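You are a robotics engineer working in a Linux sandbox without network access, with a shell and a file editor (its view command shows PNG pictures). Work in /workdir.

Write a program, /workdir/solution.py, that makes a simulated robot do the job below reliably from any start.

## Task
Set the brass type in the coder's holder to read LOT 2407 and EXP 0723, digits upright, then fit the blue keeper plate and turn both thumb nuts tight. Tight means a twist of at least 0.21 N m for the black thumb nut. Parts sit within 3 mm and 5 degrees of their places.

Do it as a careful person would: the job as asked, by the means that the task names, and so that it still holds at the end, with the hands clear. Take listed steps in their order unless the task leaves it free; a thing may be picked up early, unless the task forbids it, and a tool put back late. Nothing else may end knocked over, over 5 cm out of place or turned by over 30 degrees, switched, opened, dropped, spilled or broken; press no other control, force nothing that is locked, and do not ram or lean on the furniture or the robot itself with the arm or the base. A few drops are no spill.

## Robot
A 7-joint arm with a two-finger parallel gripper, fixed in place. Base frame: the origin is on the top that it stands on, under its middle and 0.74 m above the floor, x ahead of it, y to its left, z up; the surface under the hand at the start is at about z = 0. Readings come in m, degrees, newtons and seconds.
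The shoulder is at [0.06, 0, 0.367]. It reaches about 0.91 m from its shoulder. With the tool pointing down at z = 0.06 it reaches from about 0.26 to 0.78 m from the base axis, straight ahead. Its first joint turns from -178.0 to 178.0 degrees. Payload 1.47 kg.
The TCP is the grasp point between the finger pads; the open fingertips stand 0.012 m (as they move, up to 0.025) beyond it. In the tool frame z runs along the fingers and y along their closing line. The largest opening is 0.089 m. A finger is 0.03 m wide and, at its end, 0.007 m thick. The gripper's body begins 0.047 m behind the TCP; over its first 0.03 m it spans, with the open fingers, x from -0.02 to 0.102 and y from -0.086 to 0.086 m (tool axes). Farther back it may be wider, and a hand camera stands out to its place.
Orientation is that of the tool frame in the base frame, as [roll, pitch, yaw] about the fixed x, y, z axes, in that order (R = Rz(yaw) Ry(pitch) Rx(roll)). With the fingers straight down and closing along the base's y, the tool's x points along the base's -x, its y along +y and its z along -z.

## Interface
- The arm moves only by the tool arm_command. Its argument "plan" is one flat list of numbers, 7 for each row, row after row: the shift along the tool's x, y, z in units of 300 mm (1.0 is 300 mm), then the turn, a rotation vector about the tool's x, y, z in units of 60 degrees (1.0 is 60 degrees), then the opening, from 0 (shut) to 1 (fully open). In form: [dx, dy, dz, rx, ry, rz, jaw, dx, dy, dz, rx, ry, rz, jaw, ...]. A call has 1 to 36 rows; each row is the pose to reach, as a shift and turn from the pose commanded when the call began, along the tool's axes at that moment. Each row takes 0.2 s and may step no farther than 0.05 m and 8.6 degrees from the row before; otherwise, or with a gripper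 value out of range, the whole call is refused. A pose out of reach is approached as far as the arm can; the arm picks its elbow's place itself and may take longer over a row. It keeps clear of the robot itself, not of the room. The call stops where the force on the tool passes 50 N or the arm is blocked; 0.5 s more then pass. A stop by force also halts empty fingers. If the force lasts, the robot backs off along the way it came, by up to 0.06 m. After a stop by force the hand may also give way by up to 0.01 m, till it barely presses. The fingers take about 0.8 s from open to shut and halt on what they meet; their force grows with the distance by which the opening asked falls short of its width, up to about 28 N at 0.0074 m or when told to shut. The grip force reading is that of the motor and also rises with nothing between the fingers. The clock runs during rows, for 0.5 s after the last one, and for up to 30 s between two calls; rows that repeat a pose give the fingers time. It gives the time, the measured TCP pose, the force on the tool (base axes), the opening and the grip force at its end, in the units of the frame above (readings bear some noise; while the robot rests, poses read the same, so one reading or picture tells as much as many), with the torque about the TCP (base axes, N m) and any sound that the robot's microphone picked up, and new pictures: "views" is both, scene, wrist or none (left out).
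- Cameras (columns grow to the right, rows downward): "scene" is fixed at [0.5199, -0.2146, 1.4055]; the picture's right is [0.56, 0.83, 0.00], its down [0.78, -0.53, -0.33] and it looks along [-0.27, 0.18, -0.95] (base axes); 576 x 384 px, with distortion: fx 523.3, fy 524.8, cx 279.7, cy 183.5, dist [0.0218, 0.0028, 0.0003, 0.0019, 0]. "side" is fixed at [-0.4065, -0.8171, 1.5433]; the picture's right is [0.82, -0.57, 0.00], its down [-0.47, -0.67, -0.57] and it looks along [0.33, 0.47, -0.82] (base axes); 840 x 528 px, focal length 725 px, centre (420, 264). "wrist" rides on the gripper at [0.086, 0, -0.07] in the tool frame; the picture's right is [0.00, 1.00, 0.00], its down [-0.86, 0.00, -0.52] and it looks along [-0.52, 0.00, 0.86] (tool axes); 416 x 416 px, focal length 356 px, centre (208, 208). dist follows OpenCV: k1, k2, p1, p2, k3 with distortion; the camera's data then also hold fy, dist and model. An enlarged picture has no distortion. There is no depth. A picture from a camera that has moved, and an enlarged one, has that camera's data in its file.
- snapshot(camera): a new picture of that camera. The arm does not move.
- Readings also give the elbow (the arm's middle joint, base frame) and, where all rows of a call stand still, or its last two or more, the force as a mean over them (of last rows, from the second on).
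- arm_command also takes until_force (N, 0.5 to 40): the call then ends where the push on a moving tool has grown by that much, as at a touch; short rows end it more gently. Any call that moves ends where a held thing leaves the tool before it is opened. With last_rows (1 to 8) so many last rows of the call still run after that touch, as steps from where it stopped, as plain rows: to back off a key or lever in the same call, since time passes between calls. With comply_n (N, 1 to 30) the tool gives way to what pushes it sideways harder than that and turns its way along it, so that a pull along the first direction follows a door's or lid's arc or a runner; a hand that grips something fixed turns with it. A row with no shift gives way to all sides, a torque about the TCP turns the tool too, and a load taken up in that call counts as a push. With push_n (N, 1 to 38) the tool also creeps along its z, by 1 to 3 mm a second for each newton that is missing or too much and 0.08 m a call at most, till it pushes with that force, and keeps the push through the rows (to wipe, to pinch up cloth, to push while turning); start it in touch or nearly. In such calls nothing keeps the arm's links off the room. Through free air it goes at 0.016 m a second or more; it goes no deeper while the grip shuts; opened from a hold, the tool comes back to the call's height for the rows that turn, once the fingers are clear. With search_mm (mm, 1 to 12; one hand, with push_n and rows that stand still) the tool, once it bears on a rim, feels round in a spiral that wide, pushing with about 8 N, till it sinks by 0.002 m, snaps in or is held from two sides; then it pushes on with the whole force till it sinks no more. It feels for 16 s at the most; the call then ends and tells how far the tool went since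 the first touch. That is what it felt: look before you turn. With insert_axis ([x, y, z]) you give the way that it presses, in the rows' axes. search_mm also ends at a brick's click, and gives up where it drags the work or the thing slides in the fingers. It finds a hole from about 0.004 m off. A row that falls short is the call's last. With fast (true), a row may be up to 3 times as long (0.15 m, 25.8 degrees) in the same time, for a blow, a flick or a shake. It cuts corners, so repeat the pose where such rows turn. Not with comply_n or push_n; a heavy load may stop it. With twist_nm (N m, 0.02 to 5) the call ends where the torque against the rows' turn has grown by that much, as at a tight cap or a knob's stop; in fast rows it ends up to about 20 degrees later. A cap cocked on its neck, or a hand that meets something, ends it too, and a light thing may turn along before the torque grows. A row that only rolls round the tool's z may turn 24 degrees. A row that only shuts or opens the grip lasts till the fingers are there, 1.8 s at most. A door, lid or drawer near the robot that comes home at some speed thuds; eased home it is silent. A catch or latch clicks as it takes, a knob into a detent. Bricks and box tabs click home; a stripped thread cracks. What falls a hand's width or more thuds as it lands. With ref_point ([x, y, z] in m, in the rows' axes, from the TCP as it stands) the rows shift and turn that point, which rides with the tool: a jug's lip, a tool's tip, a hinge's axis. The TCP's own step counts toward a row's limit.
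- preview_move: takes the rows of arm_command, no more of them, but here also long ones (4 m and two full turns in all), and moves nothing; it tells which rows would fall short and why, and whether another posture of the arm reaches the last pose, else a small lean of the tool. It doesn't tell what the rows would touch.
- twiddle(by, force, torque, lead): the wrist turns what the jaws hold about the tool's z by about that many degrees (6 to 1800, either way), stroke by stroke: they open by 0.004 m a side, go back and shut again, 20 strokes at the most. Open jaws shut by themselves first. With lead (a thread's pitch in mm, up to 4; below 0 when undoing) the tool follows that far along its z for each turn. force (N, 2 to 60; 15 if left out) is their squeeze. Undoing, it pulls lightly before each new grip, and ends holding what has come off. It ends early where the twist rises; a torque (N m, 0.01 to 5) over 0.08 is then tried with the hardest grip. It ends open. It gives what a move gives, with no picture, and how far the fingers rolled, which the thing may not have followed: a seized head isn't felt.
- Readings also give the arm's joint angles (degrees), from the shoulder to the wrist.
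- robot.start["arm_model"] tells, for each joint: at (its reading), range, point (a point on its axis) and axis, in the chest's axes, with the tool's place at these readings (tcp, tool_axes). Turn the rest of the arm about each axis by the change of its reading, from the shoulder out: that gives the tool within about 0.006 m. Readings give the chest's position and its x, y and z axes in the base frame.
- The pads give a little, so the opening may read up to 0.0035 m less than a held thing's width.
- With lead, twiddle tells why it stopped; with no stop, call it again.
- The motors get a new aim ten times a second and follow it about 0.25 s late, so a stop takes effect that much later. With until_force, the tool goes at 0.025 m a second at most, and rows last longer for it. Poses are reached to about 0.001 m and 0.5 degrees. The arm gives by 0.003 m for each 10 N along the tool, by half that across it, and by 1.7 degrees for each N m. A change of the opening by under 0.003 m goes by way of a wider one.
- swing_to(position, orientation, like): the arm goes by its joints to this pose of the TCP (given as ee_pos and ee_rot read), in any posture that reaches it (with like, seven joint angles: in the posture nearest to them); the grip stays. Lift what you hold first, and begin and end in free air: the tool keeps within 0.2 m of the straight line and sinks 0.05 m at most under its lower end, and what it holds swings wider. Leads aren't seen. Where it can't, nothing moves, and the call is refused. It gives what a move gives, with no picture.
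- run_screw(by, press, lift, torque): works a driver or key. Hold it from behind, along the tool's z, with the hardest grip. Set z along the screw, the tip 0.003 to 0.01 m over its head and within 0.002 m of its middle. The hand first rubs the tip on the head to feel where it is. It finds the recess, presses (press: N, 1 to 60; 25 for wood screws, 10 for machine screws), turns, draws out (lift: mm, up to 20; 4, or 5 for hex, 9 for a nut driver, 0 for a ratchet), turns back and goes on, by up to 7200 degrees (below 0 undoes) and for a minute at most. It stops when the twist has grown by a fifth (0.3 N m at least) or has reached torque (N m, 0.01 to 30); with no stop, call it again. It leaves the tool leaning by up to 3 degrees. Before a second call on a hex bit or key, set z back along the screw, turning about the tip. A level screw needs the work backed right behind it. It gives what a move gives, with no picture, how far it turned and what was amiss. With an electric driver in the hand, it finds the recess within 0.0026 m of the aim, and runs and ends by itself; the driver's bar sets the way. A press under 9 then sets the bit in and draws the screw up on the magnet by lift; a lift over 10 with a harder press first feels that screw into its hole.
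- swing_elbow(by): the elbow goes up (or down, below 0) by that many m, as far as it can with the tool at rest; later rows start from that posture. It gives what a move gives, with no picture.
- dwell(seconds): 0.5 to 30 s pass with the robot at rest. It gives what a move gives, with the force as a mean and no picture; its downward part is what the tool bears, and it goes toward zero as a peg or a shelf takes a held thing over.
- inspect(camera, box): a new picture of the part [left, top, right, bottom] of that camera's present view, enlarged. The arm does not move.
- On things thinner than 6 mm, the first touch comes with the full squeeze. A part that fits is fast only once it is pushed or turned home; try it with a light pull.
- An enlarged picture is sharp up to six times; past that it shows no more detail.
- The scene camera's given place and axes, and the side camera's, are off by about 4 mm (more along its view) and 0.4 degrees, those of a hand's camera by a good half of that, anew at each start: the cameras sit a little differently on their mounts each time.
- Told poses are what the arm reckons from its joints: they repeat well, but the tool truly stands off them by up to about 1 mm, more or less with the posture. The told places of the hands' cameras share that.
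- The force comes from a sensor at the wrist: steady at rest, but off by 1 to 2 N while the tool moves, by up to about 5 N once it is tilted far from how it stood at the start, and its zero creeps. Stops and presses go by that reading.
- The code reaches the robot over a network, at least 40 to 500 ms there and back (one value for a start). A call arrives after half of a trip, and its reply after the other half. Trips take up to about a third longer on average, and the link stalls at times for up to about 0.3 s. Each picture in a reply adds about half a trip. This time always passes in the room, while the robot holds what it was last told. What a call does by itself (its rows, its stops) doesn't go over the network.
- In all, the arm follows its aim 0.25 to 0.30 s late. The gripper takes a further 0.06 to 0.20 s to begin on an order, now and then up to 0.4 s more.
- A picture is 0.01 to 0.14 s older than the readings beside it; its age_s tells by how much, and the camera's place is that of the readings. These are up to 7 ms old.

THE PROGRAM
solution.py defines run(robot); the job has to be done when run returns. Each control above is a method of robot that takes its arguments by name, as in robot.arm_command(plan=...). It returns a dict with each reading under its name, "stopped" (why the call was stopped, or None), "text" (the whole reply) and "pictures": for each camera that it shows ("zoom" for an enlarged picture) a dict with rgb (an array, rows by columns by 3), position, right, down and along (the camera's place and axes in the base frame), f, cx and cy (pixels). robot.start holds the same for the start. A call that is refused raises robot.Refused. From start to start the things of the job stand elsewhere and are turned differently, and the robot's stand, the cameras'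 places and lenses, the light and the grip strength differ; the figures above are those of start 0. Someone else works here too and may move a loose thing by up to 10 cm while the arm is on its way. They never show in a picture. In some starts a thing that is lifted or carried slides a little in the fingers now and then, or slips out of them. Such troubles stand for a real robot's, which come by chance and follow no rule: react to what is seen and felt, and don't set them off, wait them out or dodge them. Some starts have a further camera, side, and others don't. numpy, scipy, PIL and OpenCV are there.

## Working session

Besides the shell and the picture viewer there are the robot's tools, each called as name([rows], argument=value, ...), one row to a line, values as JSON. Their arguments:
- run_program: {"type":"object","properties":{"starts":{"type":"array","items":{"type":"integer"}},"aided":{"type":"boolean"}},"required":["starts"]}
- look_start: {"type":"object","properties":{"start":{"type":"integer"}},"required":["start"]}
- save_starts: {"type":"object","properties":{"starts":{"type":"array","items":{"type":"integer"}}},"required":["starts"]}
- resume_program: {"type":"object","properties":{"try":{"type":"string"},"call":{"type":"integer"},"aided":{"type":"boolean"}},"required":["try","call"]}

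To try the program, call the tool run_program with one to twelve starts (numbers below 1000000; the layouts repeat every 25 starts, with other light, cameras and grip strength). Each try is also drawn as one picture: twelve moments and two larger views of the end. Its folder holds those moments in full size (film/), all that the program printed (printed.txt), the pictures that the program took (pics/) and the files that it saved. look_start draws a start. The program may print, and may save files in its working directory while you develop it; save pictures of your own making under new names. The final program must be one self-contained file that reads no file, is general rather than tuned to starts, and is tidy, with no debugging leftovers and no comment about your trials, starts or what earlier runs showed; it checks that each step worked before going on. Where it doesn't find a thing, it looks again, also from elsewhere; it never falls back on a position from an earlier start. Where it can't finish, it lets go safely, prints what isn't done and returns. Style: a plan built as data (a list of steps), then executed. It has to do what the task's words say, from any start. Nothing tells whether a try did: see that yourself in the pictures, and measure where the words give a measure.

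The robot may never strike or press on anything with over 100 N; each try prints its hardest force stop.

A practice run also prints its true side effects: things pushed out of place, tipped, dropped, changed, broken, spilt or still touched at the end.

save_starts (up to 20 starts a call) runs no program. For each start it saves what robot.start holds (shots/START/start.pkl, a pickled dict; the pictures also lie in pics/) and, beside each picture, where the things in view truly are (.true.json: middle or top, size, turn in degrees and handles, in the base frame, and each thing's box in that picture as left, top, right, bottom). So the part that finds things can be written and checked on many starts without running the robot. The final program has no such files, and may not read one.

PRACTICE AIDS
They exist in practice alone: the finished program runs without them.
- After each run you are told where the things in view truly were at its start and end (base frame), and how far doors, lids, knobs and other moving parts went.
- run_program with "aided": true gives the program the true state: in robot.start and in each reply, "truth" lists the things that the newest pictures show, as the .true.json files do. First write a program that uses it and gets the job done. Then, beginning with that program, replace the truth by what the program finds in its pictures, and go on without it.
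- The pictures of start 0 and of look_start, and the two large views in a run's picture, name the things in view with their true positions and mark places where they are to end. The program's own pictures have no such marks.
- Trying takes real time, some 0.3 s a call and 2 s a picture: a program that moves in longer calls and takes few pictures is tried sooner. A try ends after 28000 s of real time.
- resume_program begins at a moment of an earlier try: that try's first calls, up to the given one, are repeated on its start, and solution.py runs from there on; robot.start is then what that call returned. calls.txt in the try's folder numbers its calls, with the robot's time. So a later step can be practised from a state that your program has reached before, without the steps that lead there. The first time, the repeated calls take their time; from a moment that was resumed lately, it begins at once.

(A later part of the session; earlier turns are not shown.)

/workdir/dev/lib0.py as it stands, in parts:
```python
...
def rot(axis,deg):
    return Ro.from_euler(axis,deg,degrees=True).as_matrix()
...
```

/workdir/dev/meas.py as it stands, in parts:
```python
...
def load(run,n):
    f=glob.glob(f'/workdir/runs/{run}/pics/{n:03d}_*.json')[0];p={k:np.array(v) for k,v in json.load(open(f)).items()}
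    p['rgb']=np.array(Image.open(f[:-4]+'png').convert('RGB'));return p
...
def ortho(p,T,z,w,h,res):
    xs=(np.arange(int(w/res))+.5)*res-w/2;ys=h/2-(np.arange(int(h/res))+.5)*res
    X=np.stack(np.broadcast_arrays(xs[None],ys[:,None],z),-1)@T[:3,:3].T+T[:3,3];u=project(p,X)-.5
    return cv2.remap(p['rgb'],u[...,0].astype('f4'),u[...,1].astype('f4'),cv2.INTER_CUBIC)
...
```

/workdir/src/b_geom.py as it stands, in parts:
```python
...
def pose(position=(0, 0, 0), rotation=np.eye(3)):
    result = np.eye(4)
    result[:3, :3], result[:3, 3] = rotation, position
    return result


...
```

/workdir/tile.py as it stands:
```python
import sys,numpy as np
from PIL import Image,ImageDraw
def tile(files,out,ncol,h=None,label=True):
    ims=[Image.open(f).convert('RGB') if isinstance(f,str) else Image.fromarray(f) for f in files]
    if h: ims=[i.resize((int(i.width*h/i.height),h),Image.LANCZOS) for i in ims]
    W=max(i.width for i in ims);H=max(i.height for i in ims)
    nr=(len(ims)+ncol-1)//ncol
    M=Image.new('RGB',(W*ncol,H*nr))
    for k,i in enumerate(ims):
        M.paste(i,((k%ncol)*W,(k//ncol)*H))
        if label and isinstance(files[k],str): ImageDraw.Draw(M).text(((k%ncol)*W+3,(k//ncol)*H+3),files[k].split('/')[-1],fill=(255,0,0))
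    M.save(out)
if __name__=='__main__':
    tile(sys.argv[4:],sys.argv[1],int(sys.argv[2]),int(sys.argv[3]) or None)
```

View /workdir/pics/t.png

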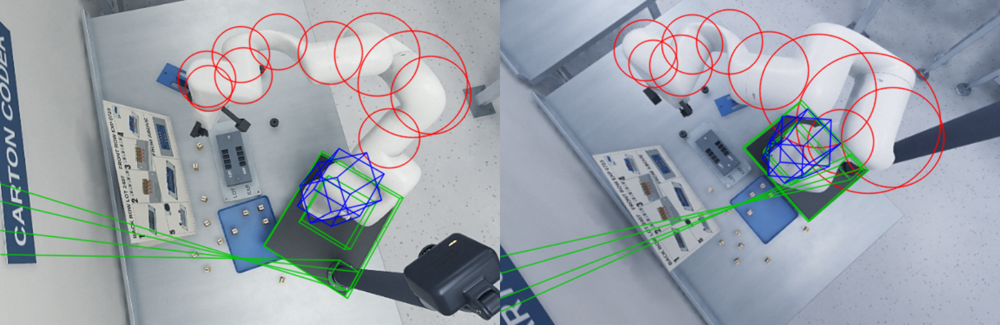

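run_program(starts=[16,18,3,9,22,5], aided=true)

```text
start 16: the program ran to its end; ended at 15 s after 27 calls; force stops 0; side effects: none; picture: runs/007_start16/film.png
truly, at the start (base frame, m): brass number zero middle [0.22, 0.135, 0.01], turned -125.0 degrees; brass number zero middle [0.195, 0.182, 0.018], turned 28.0 degrees; brass number two middle [0.647, -0.14, 0.018], turned -52.0 degrees; brass number two middle [0.4, 0.006, 0.022], turned -13.0 degrees; brass number three middle [0.435, 0.143, 0.018], turned -39.0 degrees; brass number four middle [0.529, -0.015, 0.018], turned 50.0 degrees; brass number seven middle [0.325, 0.24, 0.018], turned 16.0 degrees; brass number seven middle [0.488, -0.035, 0.018], turned -30.0 degrees; blue keeper plate middle [0.734, -0.418, 0.02], turned -32.0 degrees; black thumb nut middle [0.454, -0.309, 0.01], turned 169.0 degrees; black thumb nut middle [0.382, -0.331, 0.01], turned 32.0 degrees; brass number six middle [0.327, -0.075, 0.022], turned -45.0 degrees; brass number five middle [0.363, -0.038, 0.022], turned -50.0 degrees; brass number eight middle [0.294, -0.042, 0.022], turned -47.0 degrees; brass number one middle [0.368, 0.031, 0.022], turned -41.0 degrees; blue type tray middle [0.315, 0.011, 0.007], turned -45.0 degrees
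truly, at the end (base frame, m): brass number zero middle [0.22, 0.135, 0.01], turned -125.0 degrees; brass number zero middle [0.195, 0.182, 0.018], turned 28.0 degrees; brass number two middle [0.647, -0.14, 0.018], turned -52.0 degrees; brass number two middle [0.4, 0.006, 0.022], turned -13.0 degrees; brass number three middle [0.435, 0.143, 0.018], turned -39.0 degrees; brass number four middle [0.529, -0.015, 0.018], turned 50.0 degrees; brass number seven middle [0.325, 0.24, 0.018], turned 16.0 degrees; brass number seven middle [0.488, -0.035, 0.018], turned -30.0 degrees; blue keeper plate middle [0.734, -0.418, 0.02], turned -32.0 degrees; black thumb nut middle [0.454, -0.309, 0.01], turned 169.0 degrees; black thumb nut middle [0.382, -0.331, 0.01], turned 32.0 degrees

start 18: the program ran to its end; ended at 23 s after 27 calls; force stops 0; side effects: none; picture: runs/007_start18/film.png
truly, at the start (base frame, m): brass number zero middle [0.365, 0.091, 0.018], turned -77.0 degrees; brass number zero middle [0.433, 0.167, 0.018], turned -104.0 degrees; brass number two middle [0.434, 0.081, 0.018], turned 172.0 degrees; brass number two middle [0.346, 0.239, 0.018], turned -77.0 degrees; brass number three middle [0.34, 0.01, 0.018], turned 27.0 degrees; brass number four middle [0.16, 0.247, 0.018], turned -75.0 degrees; brass number seven middle [0.341, -0.102, 0.018], turned 21.0 degrees; brass number seven middle [0.387, 0.135, 0.018], turned -167.0 degrees; blue keeper plate middle [0.019, -0.324, 0.02], turned 164.0 degrees; black thumb nut middle [0.282, -0.35, 0.011], turned 162.0 degrees; black thumb nut middle [0.093, -0.445, 0.01], turned -14.0 degrees; leaflet middle [0.491, -0.174, 0.133], turned -94.0 degrees
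truly, at the end (base frame, m): brass number zero middle [0.365, 0.091, 0.018], turned -77.0 degrees; brass number zero middle [0.433, 0.167, 0.018], turned -104.0 degrees; brass number two middle [0.434, 0.081, 0.018], turned 172.0 degrees; brass number two middle [0.346, 0.239, 0.018], turned -77.0 degrees; brass number three middle [0.34, 0.01, 0.018], turned 27.0 degrees; brass number four middle [0.16, 0.247, 0.018], turned -75.0 degrees; brass number seven middle [0.341, -0.102, 0.018], turned 21.0 degrees; brass number seven middle [0.387, 0.135, 0.018], turned -167.0 degrees; blue keeper plate middle [0.019, -0.324, 0.02], turned 164.0 degrees; black thumb nut middle [0.282, -0.35, 0.011], turned 162.0 degrees; black thumb nut middle [0.093, -0.445, 0.01], turned -14.0 degrees

start 3: the program ran to its end; ended at 23 s after 27 calls; force stops 0; side effects: none; picture: runs/007_start3/film.png
truly, at the start (base frame, m): brass number zero middle [0.42, -0.168, 0.018], turned 158.0 degrees; brass number zero middle [0.111, 0.238, 0.018], turned 113.0 degrees; brass number two middle [0.418, 0.177, 0.018], turned 12.0 degrees; brass number two middle [0.169, 0.023, 0.018], turned -108.0 degrees; brass number three middle [0.356, 0.204, 0.022], turned -54.0 degrees; brass number four middle [0.31, 0.301, 0.018], turned 144.0 degrees; brass number seven middle [0.424, -0.019, 0.018], turned 178.0 degrees; brass number seven middle [0.156, -0.044, 0.018], turned -33.0 degrees; blue keeper plate middle [0.483, -0.453, 0.02], turned -173.0 degrees; black thumb nut middle [0.18, -0.445, 0.01], turned 30.0 degrees; black thumb nut middle [0.116, -0.298, 0.01], turned -149.0 degrees; leaflet middle [0.562, -0.134, 0.133], turned -88.0 degrees
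truly, at the end (base frame, m): brass number zero middle [0.42, -0.168, 0.018], turned 158.0 degrees; brass number zero middle [0.111, 0.238, 0.018], turned 113.0 degrees; brass number two middle [0.418, 0.177, 0.018], turned 12.0 degrees; brass number two middle [0.169, 0.023, 0.018], turned -108.0 degrees; brass number three middle [0.356, 0.204, 0.022], turned -54.0 degrees; brass number four middle [0.31, 0.301, 0.018], turned 144.0 degrees; brass number seven middle [0.424, -0.019, 0.018], turned 178.0 degrees; brass number seven middle [0.156, -0.044, 0.018], turned -33.0 degrees; blue keeper plate middle [0.483, -0.453, 0.02], turned -173.0 degrees; black thumb nut middle [0.18, -0.445, 0.01], turned 30.0 degrees; black thumb nut middle [0.116, -0.298, 0.01], turned -149.0 degrees

start 9: the program ran to its end; ended at 17 s after 27 calls; force stops 0; side effects: none; picture: runs/007_start9/film.png
truly, at the start (base frame, m): brass number zero middle [0.647, 0.172, 0.022], turned -65.0 degrees; brass number zero middle [0.563, -0.017, 0.018], turned -121.0 degrees; brass number two middle [0.658, 0.448, 0.018], turned -125.0 degrees; brass number two middle [0.603, 0.177, 0.022], turned 84.0 degrees; brass number three middle [0.477, 0.236, 0.018], turned -94.0 degrees; brass number four middle [0.852, 0.255, 0.018], turned 36.0 degrees; brass number seven middle [0.648, 0.093, 0.018], turned -153.0 degrees; brass number seven middle [0.574, 0.053, 0.018], turned 151.0 degrees; blue keeper plate middle [0.326, -0.274, 0.02], turned 16.0 degrees; black thumb nut middle [0.172, -0.007, 0.01], turned -106.0 degrees; black thumb nut middle [0.257, -0.123, 0.01], turned -60.0 degrees; leaflet middle [0.658, -0.123, 0.133], turned -138.0 degrees
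truly, at the end (base frame, m): brass number zero middle [0.647, 0.172, 0.022], turned -65.0 degrees; brass number zero middle [0.563, -0.017, 0.018], turned -121.0 degrees; brass number two middle [0.658, 0.448, 0.018], turned -125.0 degrees; brass number two middle [0.603, 0.177, 0.022], turned 84.0 degrees; brass number three middle [0.477, 0.236, 0.018], turned -94.0 degrees; brass number four middle [0.852, 0.255, 0.018], turned 36.0 degrees; brass number seven middle [0.648, 0.093, 0.018], turned -153.0 degrees; brass number seven middle [0.574, 0.053, 0.018], turned 151.0 degrees; blue keeper plate middle [0.326, -0.274, 0.02], turned 16.0 degrees; black thumb nut middle [0.172, -0.007, 0.01], turned -106.0 degrees; black thumb nut middle [0.257, -0.123, 0.01], turned -60.0 degrees

start 22: the program ran to its end; ended at 22 s after 27 calls; force stops 0; side effects: none; picture: runs/007_start22/film.png
truly, at the start (base frame, m): brass number zero middle [0.433, 0.702, 0.018], turned 99.0 degrees; brass number zero middle [0.192, 0.672, 0.018], turned -110.0 degrees; brass number two middle [0.151, 0.536, 0.022], turned -123.0 degrees; brass number two middle [0.34, 0.514, 0.018], turned 113.0 degrees; brass number three middle [0.52, 0.585, 0.018], turned 138.0 degrees; brass number four middle [0.395, 0.327, 0.018], turned -33.0 degrees; brass number seven middle [0.196, 0.502, 0.022], turned 178.0 degrees; brass number seven middle [0.383, 0.444, 0.018], turned 21.0 degrees; blue keeper plate middle [0.33, -0.109, 0.02], turned -127.0 degrees; black thumb nut middle [0.301, 0.072, 0.01], turned -180.0 degrees; black thumb nut middle [0.397, 0.275, 0.01], turned 126.0 degrees; brass number six middle [0.131, 0.462, 0.022], turned -103.0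 degrees; brass number eight middle [0.142, 0.507, 0.022], turned -104.0 degrees; brass number five middle [0.182, 0.451, 0.022], turned -108.0 degrees; blue type tray middle [0.198, 0.518, 0.007], turned -103.0 degrees; brass number one middle [0.243, 0.484, 0.022], turned -99.0 degrees
truly, at the end (base frame, m): brass number zero middle [0.433, 0.702, 0.018], turned 99.0 degrees; brass number zero middle [0.192, 0.672, 0.018], turned -110.0 degrees; brass number two middle [0.151, 0.536, 0.022], turned -123.0 degrees; brass number two middle [0.34, 0.514, 0.018], turned 113.0 degrees; brass number three middle [0.52, 0.585, 0.018], turned 138.0 degrees; brass number four middle [0.395, 0.327, 0.018], turned -33.0 degrees; brass number seven middle [0.196, 0.502, 0.022], turned 178.0 degrees; brass number seven middle [0.383, 0.444, 0.018], turned 21.0 degrees; blue keeper plate middle [0.33, -0.109, 0.02], turned -127.0 degrees; black thumb nut middle [0.301, 0.072, 0.01], turned -180.0 degrees; black thumb nut middle [0.397, 0.275, 0.01], turned 126.0 degrees

start 5: the program ran to its end; ended at 19 s after 27 calls; force stops 0; side effects: none; picture: runs/007_start5/film.png
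truly, at the start (base frame, m): brass number zero middle [0.737, -0.337, 0.018], turned 45.0 degrees; brass number zero middle [0.441, -0.324, 0.022], turned 105.0 degrees; brass number two middle [0.67, -0.146, 0.018], turned 16.0 degrees; brass number two middle [0.498, -0.421, 0.018], turned 73.0 degrees; brass number three middle [0.547, -0.428, 0.018], turned 97.0 degrees; brass number four middle [0.262, -0.408, 0.018], turned -107.0 degrees; brass number seven middle [0.597, -0.13, 0.018], turned 37.0 degrees; brass number seven middle [0.354, -0.386, 0.018], turned -118.0 degrees; blue keeper plate middle [-0.001, -0.318, 0.02], turned -42.0 degrees; black thumb nut middle [0.202, -0.019, 0.01], turned 52.0 degrees; black thumb nut middle [0.127, -0.194, 0.01], turned 69.0 degrees; leaflet middle [0.233, -0.56, 0.133], turned 180.0 degrees; brass number five middle [0.462, -0.269, 0.022], turned 177.0 degrees; brass number six middle [0.46, -0.217, 0.022], turned -178.0 degrees; brass number one middle [0.51, -0.319, 0.022], turned -174.0 degrees; brass number eight middle [0.506, -0.215, 0.022], turned -180.0 degrees
truly, at the end (base frame, m): brass number zero middle [0.737, -0.337, 0.018], turned 45.0 degrees; brass number zero middle [0.441, -0.324, 0.022], turned 105.0 degrees; brass number two middle [0.67, -0.146, 0.018], turned 16.0 degrees; brass number two middle [0.498, -0.421, 0.018], turned 73.0 degrees; brass number three middle [0.547, -0.428, 0.018], turned 97.0 degrees; brass number four middle [0.262, -0.408, 0.018], turned -107.0 degrees; brass number seven middle [0.597, -0.13, 0.018], turned 37.0 degrees; brass number seven middle [0.354, -0.386, 0.018], turned -118.0 degrees; blue keeper plate middle [-0.001, -0.318, 0.02], turned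 -42.0 degrees; black thumb nut middle [0.202, -0.019, 0.01], turned 52.0 degrees; black thumb nut middle [0.127, -0.194, 0.01], turned 69.0 degrees
```

```bash
cd /workdir
cat > dev/mos.py <<'E'
from meas import *
sys.path.insert(0,'/workdir');from tile import tile
ims=[];zs=[]
for s in (16,18,3,9,22,5):
    L=pickle.load(open(f'/workdir/runs/007_start{s}/log.pkl','rb'))
    W=[p for p in L if p['tag']=='wide']
    if s in (16,18,3): ims+=[p['rgb'] for p in W[1:6]]
    zs+=[cv2.resize(p['rgb'][128:288,128:288],(138,138),interpolation=cv2.INTER_AREA) for p in L if 'brass' in p['tag']]
tile(ims,'/workdir/pics/t.png',5,340)
tile(zs,'/workdir/pics/t2.png',12)
E
cd dev; python3 mos.py
```

```text
(no output)
```

View /workdir/pics/t.png

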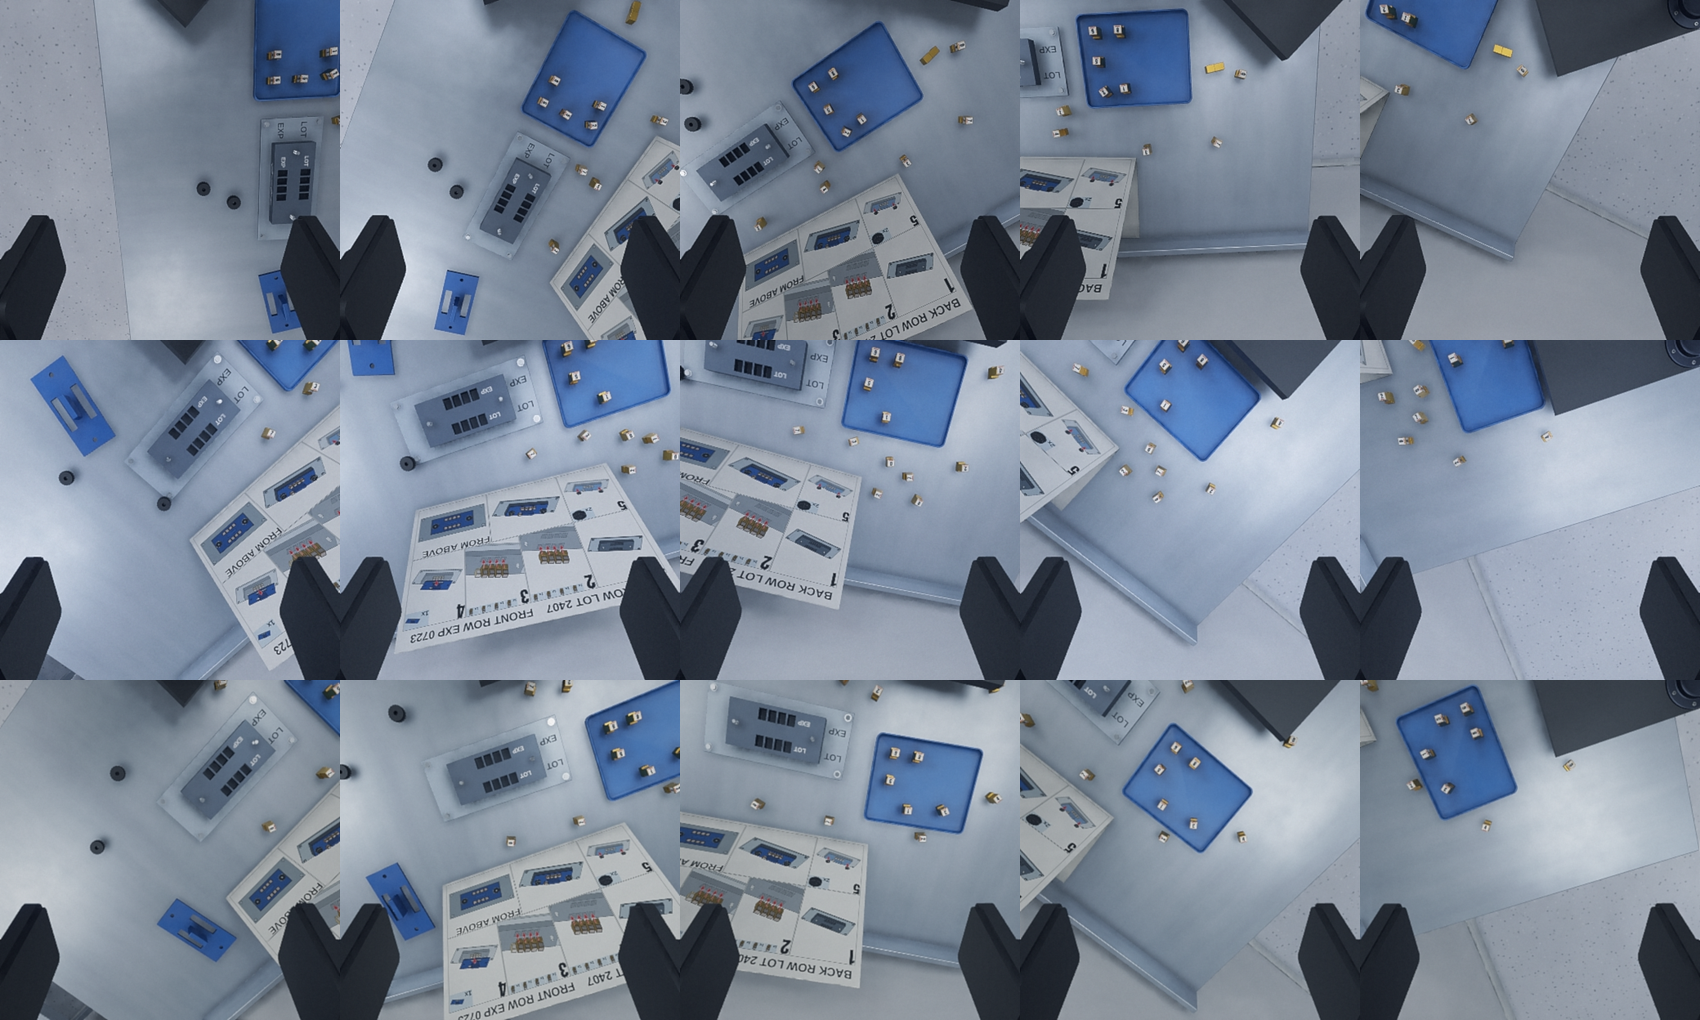

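View /workdir/pics/t2.png

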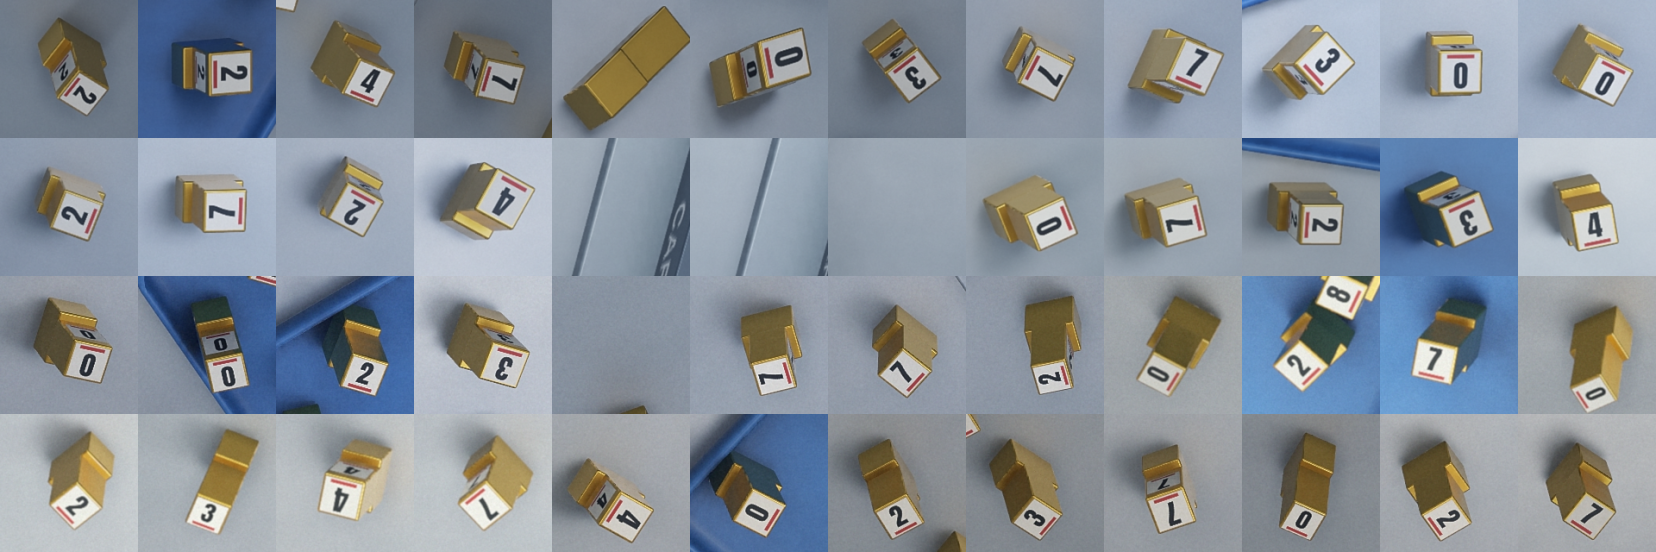

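```bash
cd /workdir/dev; cat > m3.py <<'E'
from meas import *
sys.path.insert(0,'/workdir');from tile import tile
def grid(o,step):
    o=o.copy();h,w=o.shape[:2]
    for k in range((w//2)%step,w,step): o[::3,k]=(255,0,0)
    for k in range((h//2)%step,h,step): o[k,::3]=(255,0,0)
    return o
ims=[]
L=pickle.load(open('/workdir/runs/007_start18/log.pkl','rb'));W=[p for p in L if p['tag']=='wide']
T=pose([.491,-.174,0],rot('z',-94))@pose([0,-.0965,0],rot('x',63))@pose([0,.15,0])
ims.append(grid(ortho(W[2],T,0,.5,.36,.0007),72))
L=pickle.load(open('/workdir/runs/007_start3/log.pkl','rb'));W=[p for p in L if p['tag']=='wide']
T=pose([.562,-.134,0],rot('z',-88))@pose([0,-.0965,0],rot('x',63))@pose([0,.15,0])
ims.append(grid(ortho(W[2],T,0,.5,.36,.0007),72))
for s in (18,9):
    L=pickle.load(open(f'/workdir/runs/007_start{s}/log.pkl','rb'));p=[p for p in L if 'plate' in p['tag']][0];t=[t for t in p['truth'] if 'plate' in t['name']][0]
    T=pose([*t['centre'][:2],0],rot('z',t['yaw']));print(np.linalg.inv(T)@[*p['position'],1])
    ims.append(grid(ortho(p,T,.005,.2,.1,.0003),100))
tile(ims,'/workdir/pics/t.png',2)
E
python3 m3.py
```

```text
[-0.0212 -0.0733  0.62    1.    ]
[-0.1176  0.0849  0.6194  1.    ]
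```

View /workdir/pics/t.png

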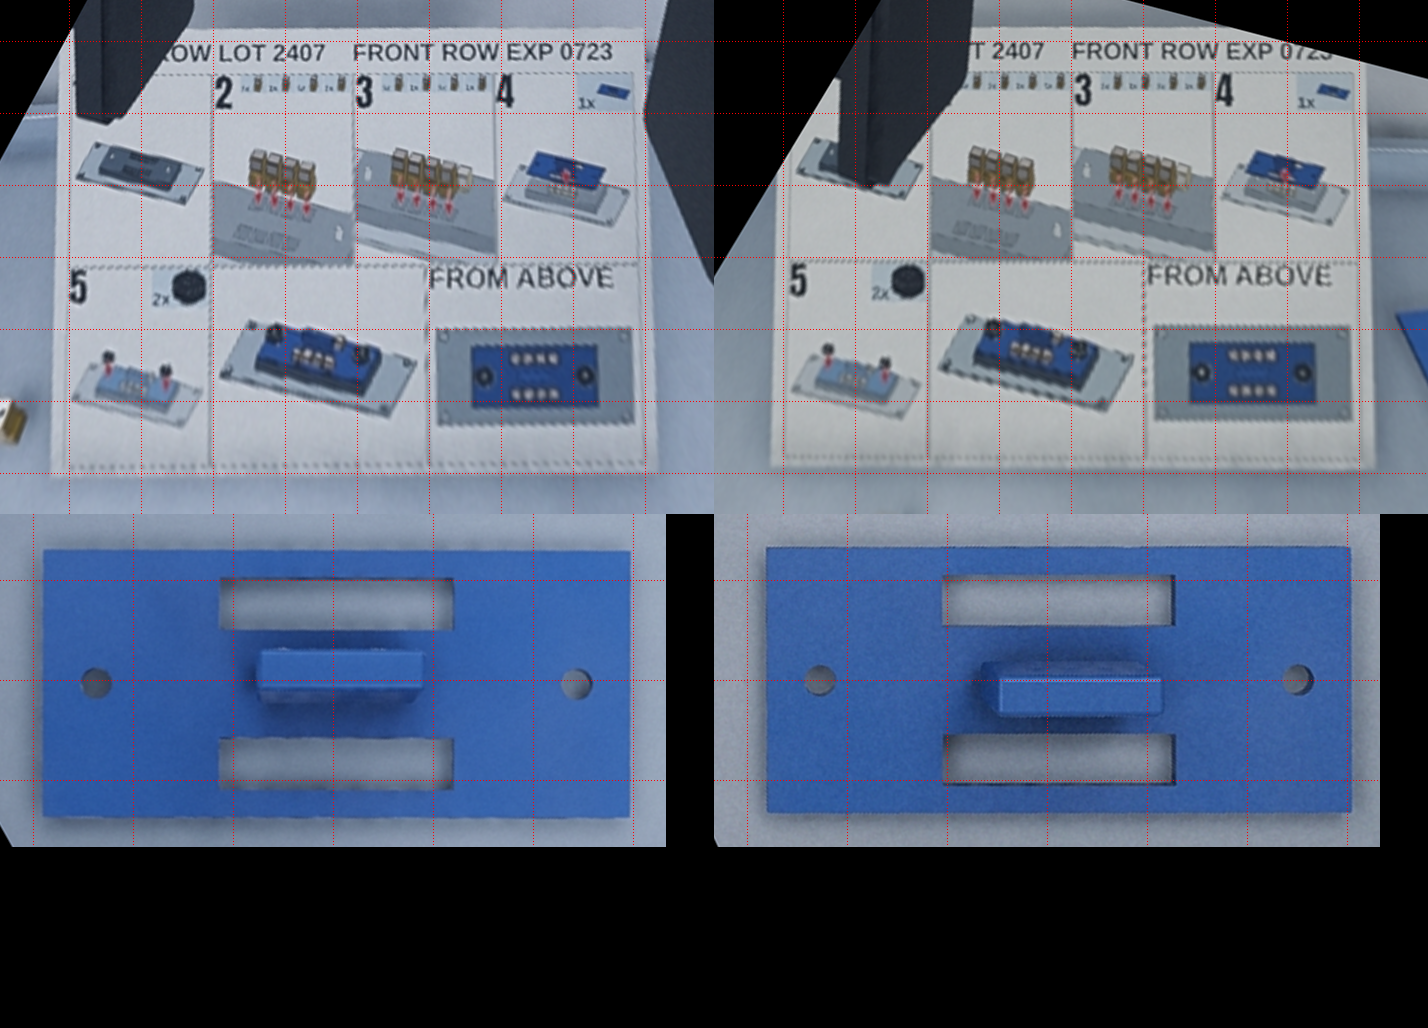

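```bash
cd /workdir && ls && ls runs && wc -l src/* dev/*
```

```text
dev
k0.py
mont.py
pics
runs
shots
solution.py
src
start0
tile.py
003_start1
004_start16
005_start1
006_start16
006_start18
006_start22
006_start3
006_start5
006_start9
007_start16
007_start18
007_start22
007_start3
007_start5
007_start9
   13 src/a_head.py
  107 src/b_geom.py
  105 src/c_kin.py
   32 dev/e1.py
   20 dev/e2.py
   85 dev/lib0.py
   25 dev/m2.py
   19 dev/m3.py
   53 dev/meas.py
   10 dev/mos.py
   23 dev/ov.py
    0 dev/x1.pkl
  492 total
```

```bash
cd /workdir && cat src/a_head.py src/b_geom.py src/c_kin.py
```

```text
"""Set the type in the carton coder, fit the keeper plate and tighten both thumb nuts.

Everything is found with the wrist camera. Lengths are in metres, angles in degrees,
and poses are 4 x 4 matrices in the base frame.
"""
import itertools

import cv2
import numpy as np
from scipy import ndimage
from scipy.optimize import least_squares
from scipy.spatial.transform import Rotation


# ------------------------------------------------------------------ geometry

UP = np.array([0.0, 0.0, 1.0])


def pose(position=(0, 0, 0), rotation=np.eye(3)):
    result = np.eye(4)
    result[:3, :3], result[:3, 3] = rotation, position
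    return result


def turn(axis, degrees):
    return pose(rotation=Rotation.from_euler(axis, degrees, degrees=True).as_matrix())


def shift(x=0.0, y=0.0, z=0.0):
    return pose((x, y, z))


def flat(x, y, z, yaw):
    return shift(x, y, z) @ turn("z", yaw)


def nudge(values):
    """A pose from a shift and a rotation vector in radians."""
    return pose(values[:3], Rotation.from_rotvec(values[3:6]).as_matrix())


def inverse(frame):
    return np.linalg.inv(frame)


def apply(frame, points):
    return np.asarray(points) @ frame[:3, :3].T + frame[:3, 3]


def unit(vectors):
    return vectors / np.maximum(np.linalg.norm(vectors, axis=-1, keepdims=True), 1e-12)


def yaw_of(frame):
    return np.degrees(np.arctan2(frame[1, 0], frame[0, 0]))


def lean_of(frame):
    return np.degrees(np.arccos(np.clip(frame[2, 2], -1, 1)))


def wrap(degrees):
    return (degrees + 180) % 360 - 180


def apart(a, b):
    """Level distance between two poses."""
    return np.linalg.norm(a[:2, 3] - b[:2, 3])


def difference(a, b):
    """Distance and angle between two poses."""
    step = inverse(a) @ b
    return np.linalg.norm(step[:3, 3]), np.degrees(Rotation.from_matrix(step[:3, :3]).magnitude())


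def box(x, y, z, frame=np.eye(4)):
    """A box from its spans in a frame: its pose, with the half sizes in the last row."""
    spans = np.array([x, y, z], float)
    result = frame @ pose(spans.mean(1))
    result[3, :3] = np.abs(spans[:, 1] - spans[:, 0]) / 2
    return result


def moved(frame, boxes):
    result = np.array(boxes, float)
    result[..., :3, :] = frame[:3, :3] @ result[..., :3, :]
    result[..., :3, 3] += frame[:3, 3]
    return result


def corners(boxes):
    signs = np.array(list(itertools.product((-1, 1), repeat=3)))
    local = signs * boxes[..., None, 3, :3]
    return local @ np.swapaxes(boxes[..., :3, :3], -1, -2) + boxes[..., None, :3, 3]


def point_gaps(points, boxes):
    """Distance of every point from every box."""
    local = np.einsum("pbi,bij->pbj", points[:, None] - boxes[:, :3, 3], boxes[:, :3, :3])
    return np.linalg.norm(np.maximum(np.abs(local) - boxes[:, 3, :3], 0), axis=-1)


def box_gap(first, second, enough=0.05):
    """Smallest gap between two sets of boxes, by separating axes; below 0 they overlap."""
    reach = np.linalg.norm(first[:, 3, :3], axis=1)
    i, j = np.nonzero(point_gaps(first[:, :3, 3], second) - reach[:, None] < enough)
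    if not len(i):
        return enough
    a, b = first[i], second[j]
    along_a, along_b = np.swapaxes(a[:, :3, :3], 1, 2), np.swapaxes(b[:, :3, :3], 1, 2)
    crossed = np.cross(along_a[:, :, None], along_b[:, None]).reshape(-1, 9, 3)
    axes = unit(np.concatenate([along_a, along_b, crossed], axis=1))
    gaps = np.abs(np.einsum("nki,ni->nk", axes, a[:, :3, 3] - b[:, :3, 3]))
    for part in (a, b):
        gaps -= np.einsum("nkj,nj->nk", np.abs(axes @ part[:, :3, :3]), part[:, 3, :3])
    gaps[np.linalg.norm(axes, axis=2) < 0.5] = -np.inf
    return min(enough, gaps.max(1).min())


# ------------------------------------------------------------------ the robot's shape

FULL_OPENING = 0.089
FINGER_HALF_WIDTH = 0.015
STAND = np.array([box((-0.142, 0.142), (-0.137, 0.217), (0.068, 0.101)),
                  box((-0.085, 0.085), (-0.085, 0.085), (0.0, 0.07)),
                  box((-0.135, -0.07), (0.135, 0.2), (0.1, 1.4))])
COLUMN = np.array([box((0.0, 0.12), (-0.06, 0.06), (0.1, 0.42), shift(0.06) @ turn("z", a) @ shift(-0.06))
                   for a in (0, 45)])


def fingertip(opening):
    """How far the fingertips stand beyond the TCP; the fingers swing on 55 mm links."""
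    return np.sqrt(0.055 ** 2 - (opening / 2 - 0.009) ** 2) - 0.0301


def hand_boxes(opening):
    """The gripper and its camera in the tool frame; the first two boxes are the fingertips."""
    tip, half, wide = fingertip(opening), opening / 2, FINGER_HALF_WIDTH
    sides = [((-wide, wide), (half, half + 0.0068), (tip - 0.018, tip)),
             ((-wide, wide), (half, half + 0.012), (tip - 0.04, tip - 0.018)),
             ((-0.017, 0.017), (half, half + 0.024), (tip - 0.055, tip - 0.037)),
             ((-0.017, 0.017), (0.0, 0.053 + 0.38 * opening), (-0.1, tip - 0.054))]
    fingers = [box(x, np.multiply(y, side), z) for x, y, z in sides for side in (-1, 1)]
    return np.array(fingers + [box((-0.024, 0.024), (-0.052, 0.052), (-0.09, -0.05)),
                               box((-0.04, 0.04), (-0.058, 0.058), (-0.175, -0.085)),
                               box((-0.058, -0.03), (-0.02, 0.02), (-0.125, -0.082)),
                               box((0.03, 0.1), (-0.006, 0.006), (-0.125, -0.08)),
                               box((0.072, 0.11), (-0.015, 0.015), (-0.102, -0.06))])


class Kinematics:
    """The arm's joints, from the model that the robot gives at the start."""

    def __init__(self, start):
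        model, chest = start["arm_model"], np.array(start["chest position"])
        self.points = np.array(model["point"]) + chest
        self.axes = unit(np.array(model["axis"]))
        self.given = np.array(model["at"])
        self.low, self.high = np.array(model["range"]).T
        self.tool = pose(np.array(model["tcp"]) + chest,
                         Rotation.from_matrix(np.array(model["tool_axes"]).T).as_matrix())
        self.crosses = np.cross(np.eye(3)[None], self.axes[:, None])
        self.hub = self.points[0, :2]

    def forward(self, joints):
        """Tool poses, joint points and joint axes for rows of joint angles."""
        angles = np.radians(np.atleast_2d(joints) - self.given)[..., None, None]
        frame = np.tile(np.eye(4), (len(angles), 1, 1))
        step, points, axes = frame.copy(), [], []
        for i, cross in enumerate(self.crosses):
            points.append(frame[:, :3, :3] @ self.points[i] + frame[:, :3, 3])
            axes.append(frame[:, :3, :3] @ self.axes[i])
            step[:, :3, :3] = np.eye(3) + np.sin(angles[:, i]) * cross + (1 - np.cos(angles[:, i])) * (cross @ cross)
            step[:, :3, 3] = self.points[i] - step[:, :3, :3] @ self.points[i]
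            frame = frame @ step
        return frame @ self.tool, np.stack(points, 1), np.stack(axes, 1)

    def solve(self, targets, seeds, rounds=30):
        """Joint angles for the targets near the seeds, and which of them are good."""
        joints = np.array(seeds, float)
        swivel = joints[:, 2].copy()
        for k in range(rounds):
            tools, points, axes = self.forward(joints)
            twist = Rotation.from_matrix(targets[..., :3, :3] @ np.swapaxes(tools[:, :3, :3], 1, 2)).as_rotvec()
            error = np.hstack([targets[..., :3, 3] - tools[:, :3, 3], 0.3 * twist])
            slopes = np.concatenate([np.cross(axes, tools[:, None, :3, 3] - points), 0.3 * axes], axis=2)
            step = np.zeros_like(joints)
            step[:, 2] = np.radians(swivel - joints[:, 2]) * (0.5 if k < rounds - 5 else 0)
            rest = error - np.einsum("nji,nj->ni", slopes, step)
            normal = np.swapaxes(slopes, 1, 2) @ slopes + 1e-4 * np.eye(6)
            step += (slopes @ np.linalg.solve(normal, rest[..., None]))[..., 0]
            joints += np.degrees(step / np.maximum(1, np.abs(step).max(1, keepdims=True) / 0.4))
            joints[:, 1::2] = np.clip(joints[:, 1::2], [self.low[1] + 4, 32, self.low[5] + 8], self.high[1::2] - 3)
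        joints[:, ::2] = wrap(joints[:, ::2])
        inside = (joints[:, ::2] > self.low[::2] + 3) & (joints[:, ::2] < self.high[::2] - 3)
        return joints, (np.linalg.norm(error, axis=1) < 3e-4) & inside.all(1)

    def postures(self, targets):
        """For each target, the postures with the elbow up that reach it."""
        targets = np.asarray(targets)
        shapes = np.array([[0, 15, swivel, 120, wrist, 40, 0] for swivel, wrist in
                           ((0, 0), (20, 0), (-20, 0), (0, 110), (0, -110))], float)
        seeds = np.tile(shapes, (len(targets), 1))
        goals = np.repeat(targets, len(shapes), axis=0)
        wrists = goals[:, :2, 3] - 0.2 * goals[:, :2, 2] - self.hub
        seeds[:, 0] = np.degrees(np.arctan2(wrists[:, 1], wrists[:, 0])) - 0.8 * seeds[:, 2]
        roll = np.swapaxes(self.forward(seeds)[0][:, :3, :3], 1, 2) @ goals[:, :3, :3]
        seeds[:, 6] = np.degrees(np.arctan2(roll[:, 1, 0] - roll[:, 0, 1], roll[:, 0, 0] + roll[:, 1, 1]))
        joints, good = self.solve(goals, seeds)
        good &= (np.abs(joints[:, 0]) < 135) & (np.abs(joints[:, 2]) < 60)
        return [group[ok] for group, ok in zip(joints.reshape(len(targets), -1, 7), good.reshape(len(targets), -1))]

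    def balls(self, joints):
        """Tool poses, and balls (middles, radii) round the elbow, the forearm and the wrist."""
        tools, points, axes = self.forward(joints)
        elbow, wrist, across, hand = points[:, 3], points[:, 5], axes[:, 5], tools[:, :3, 2]
        flange = tools[:, :3, 3] - 0.15 * hand
        middles = [points[:, 2] - 0.13 * axes[:, 2], points[:, 2], elbow, wrist - 0.27 * axes[:, 4],
                   wrist - 0.18 * axes[:, 4] - 0.02 * across, wrist - 0.08 * axes[:, 4] - 0.065 * across, wrist - 0.05 * across,
                   wrist, flange - 0.1 * hand, flange - 0.05 * hand]
        radii = np.array([0.07, 0.085, 0.115, 0.085, 0.065, 0.06, 0.06, 0.06, 0.06, 0.052])
        return tools, np.stack(middles, 1), radii
```

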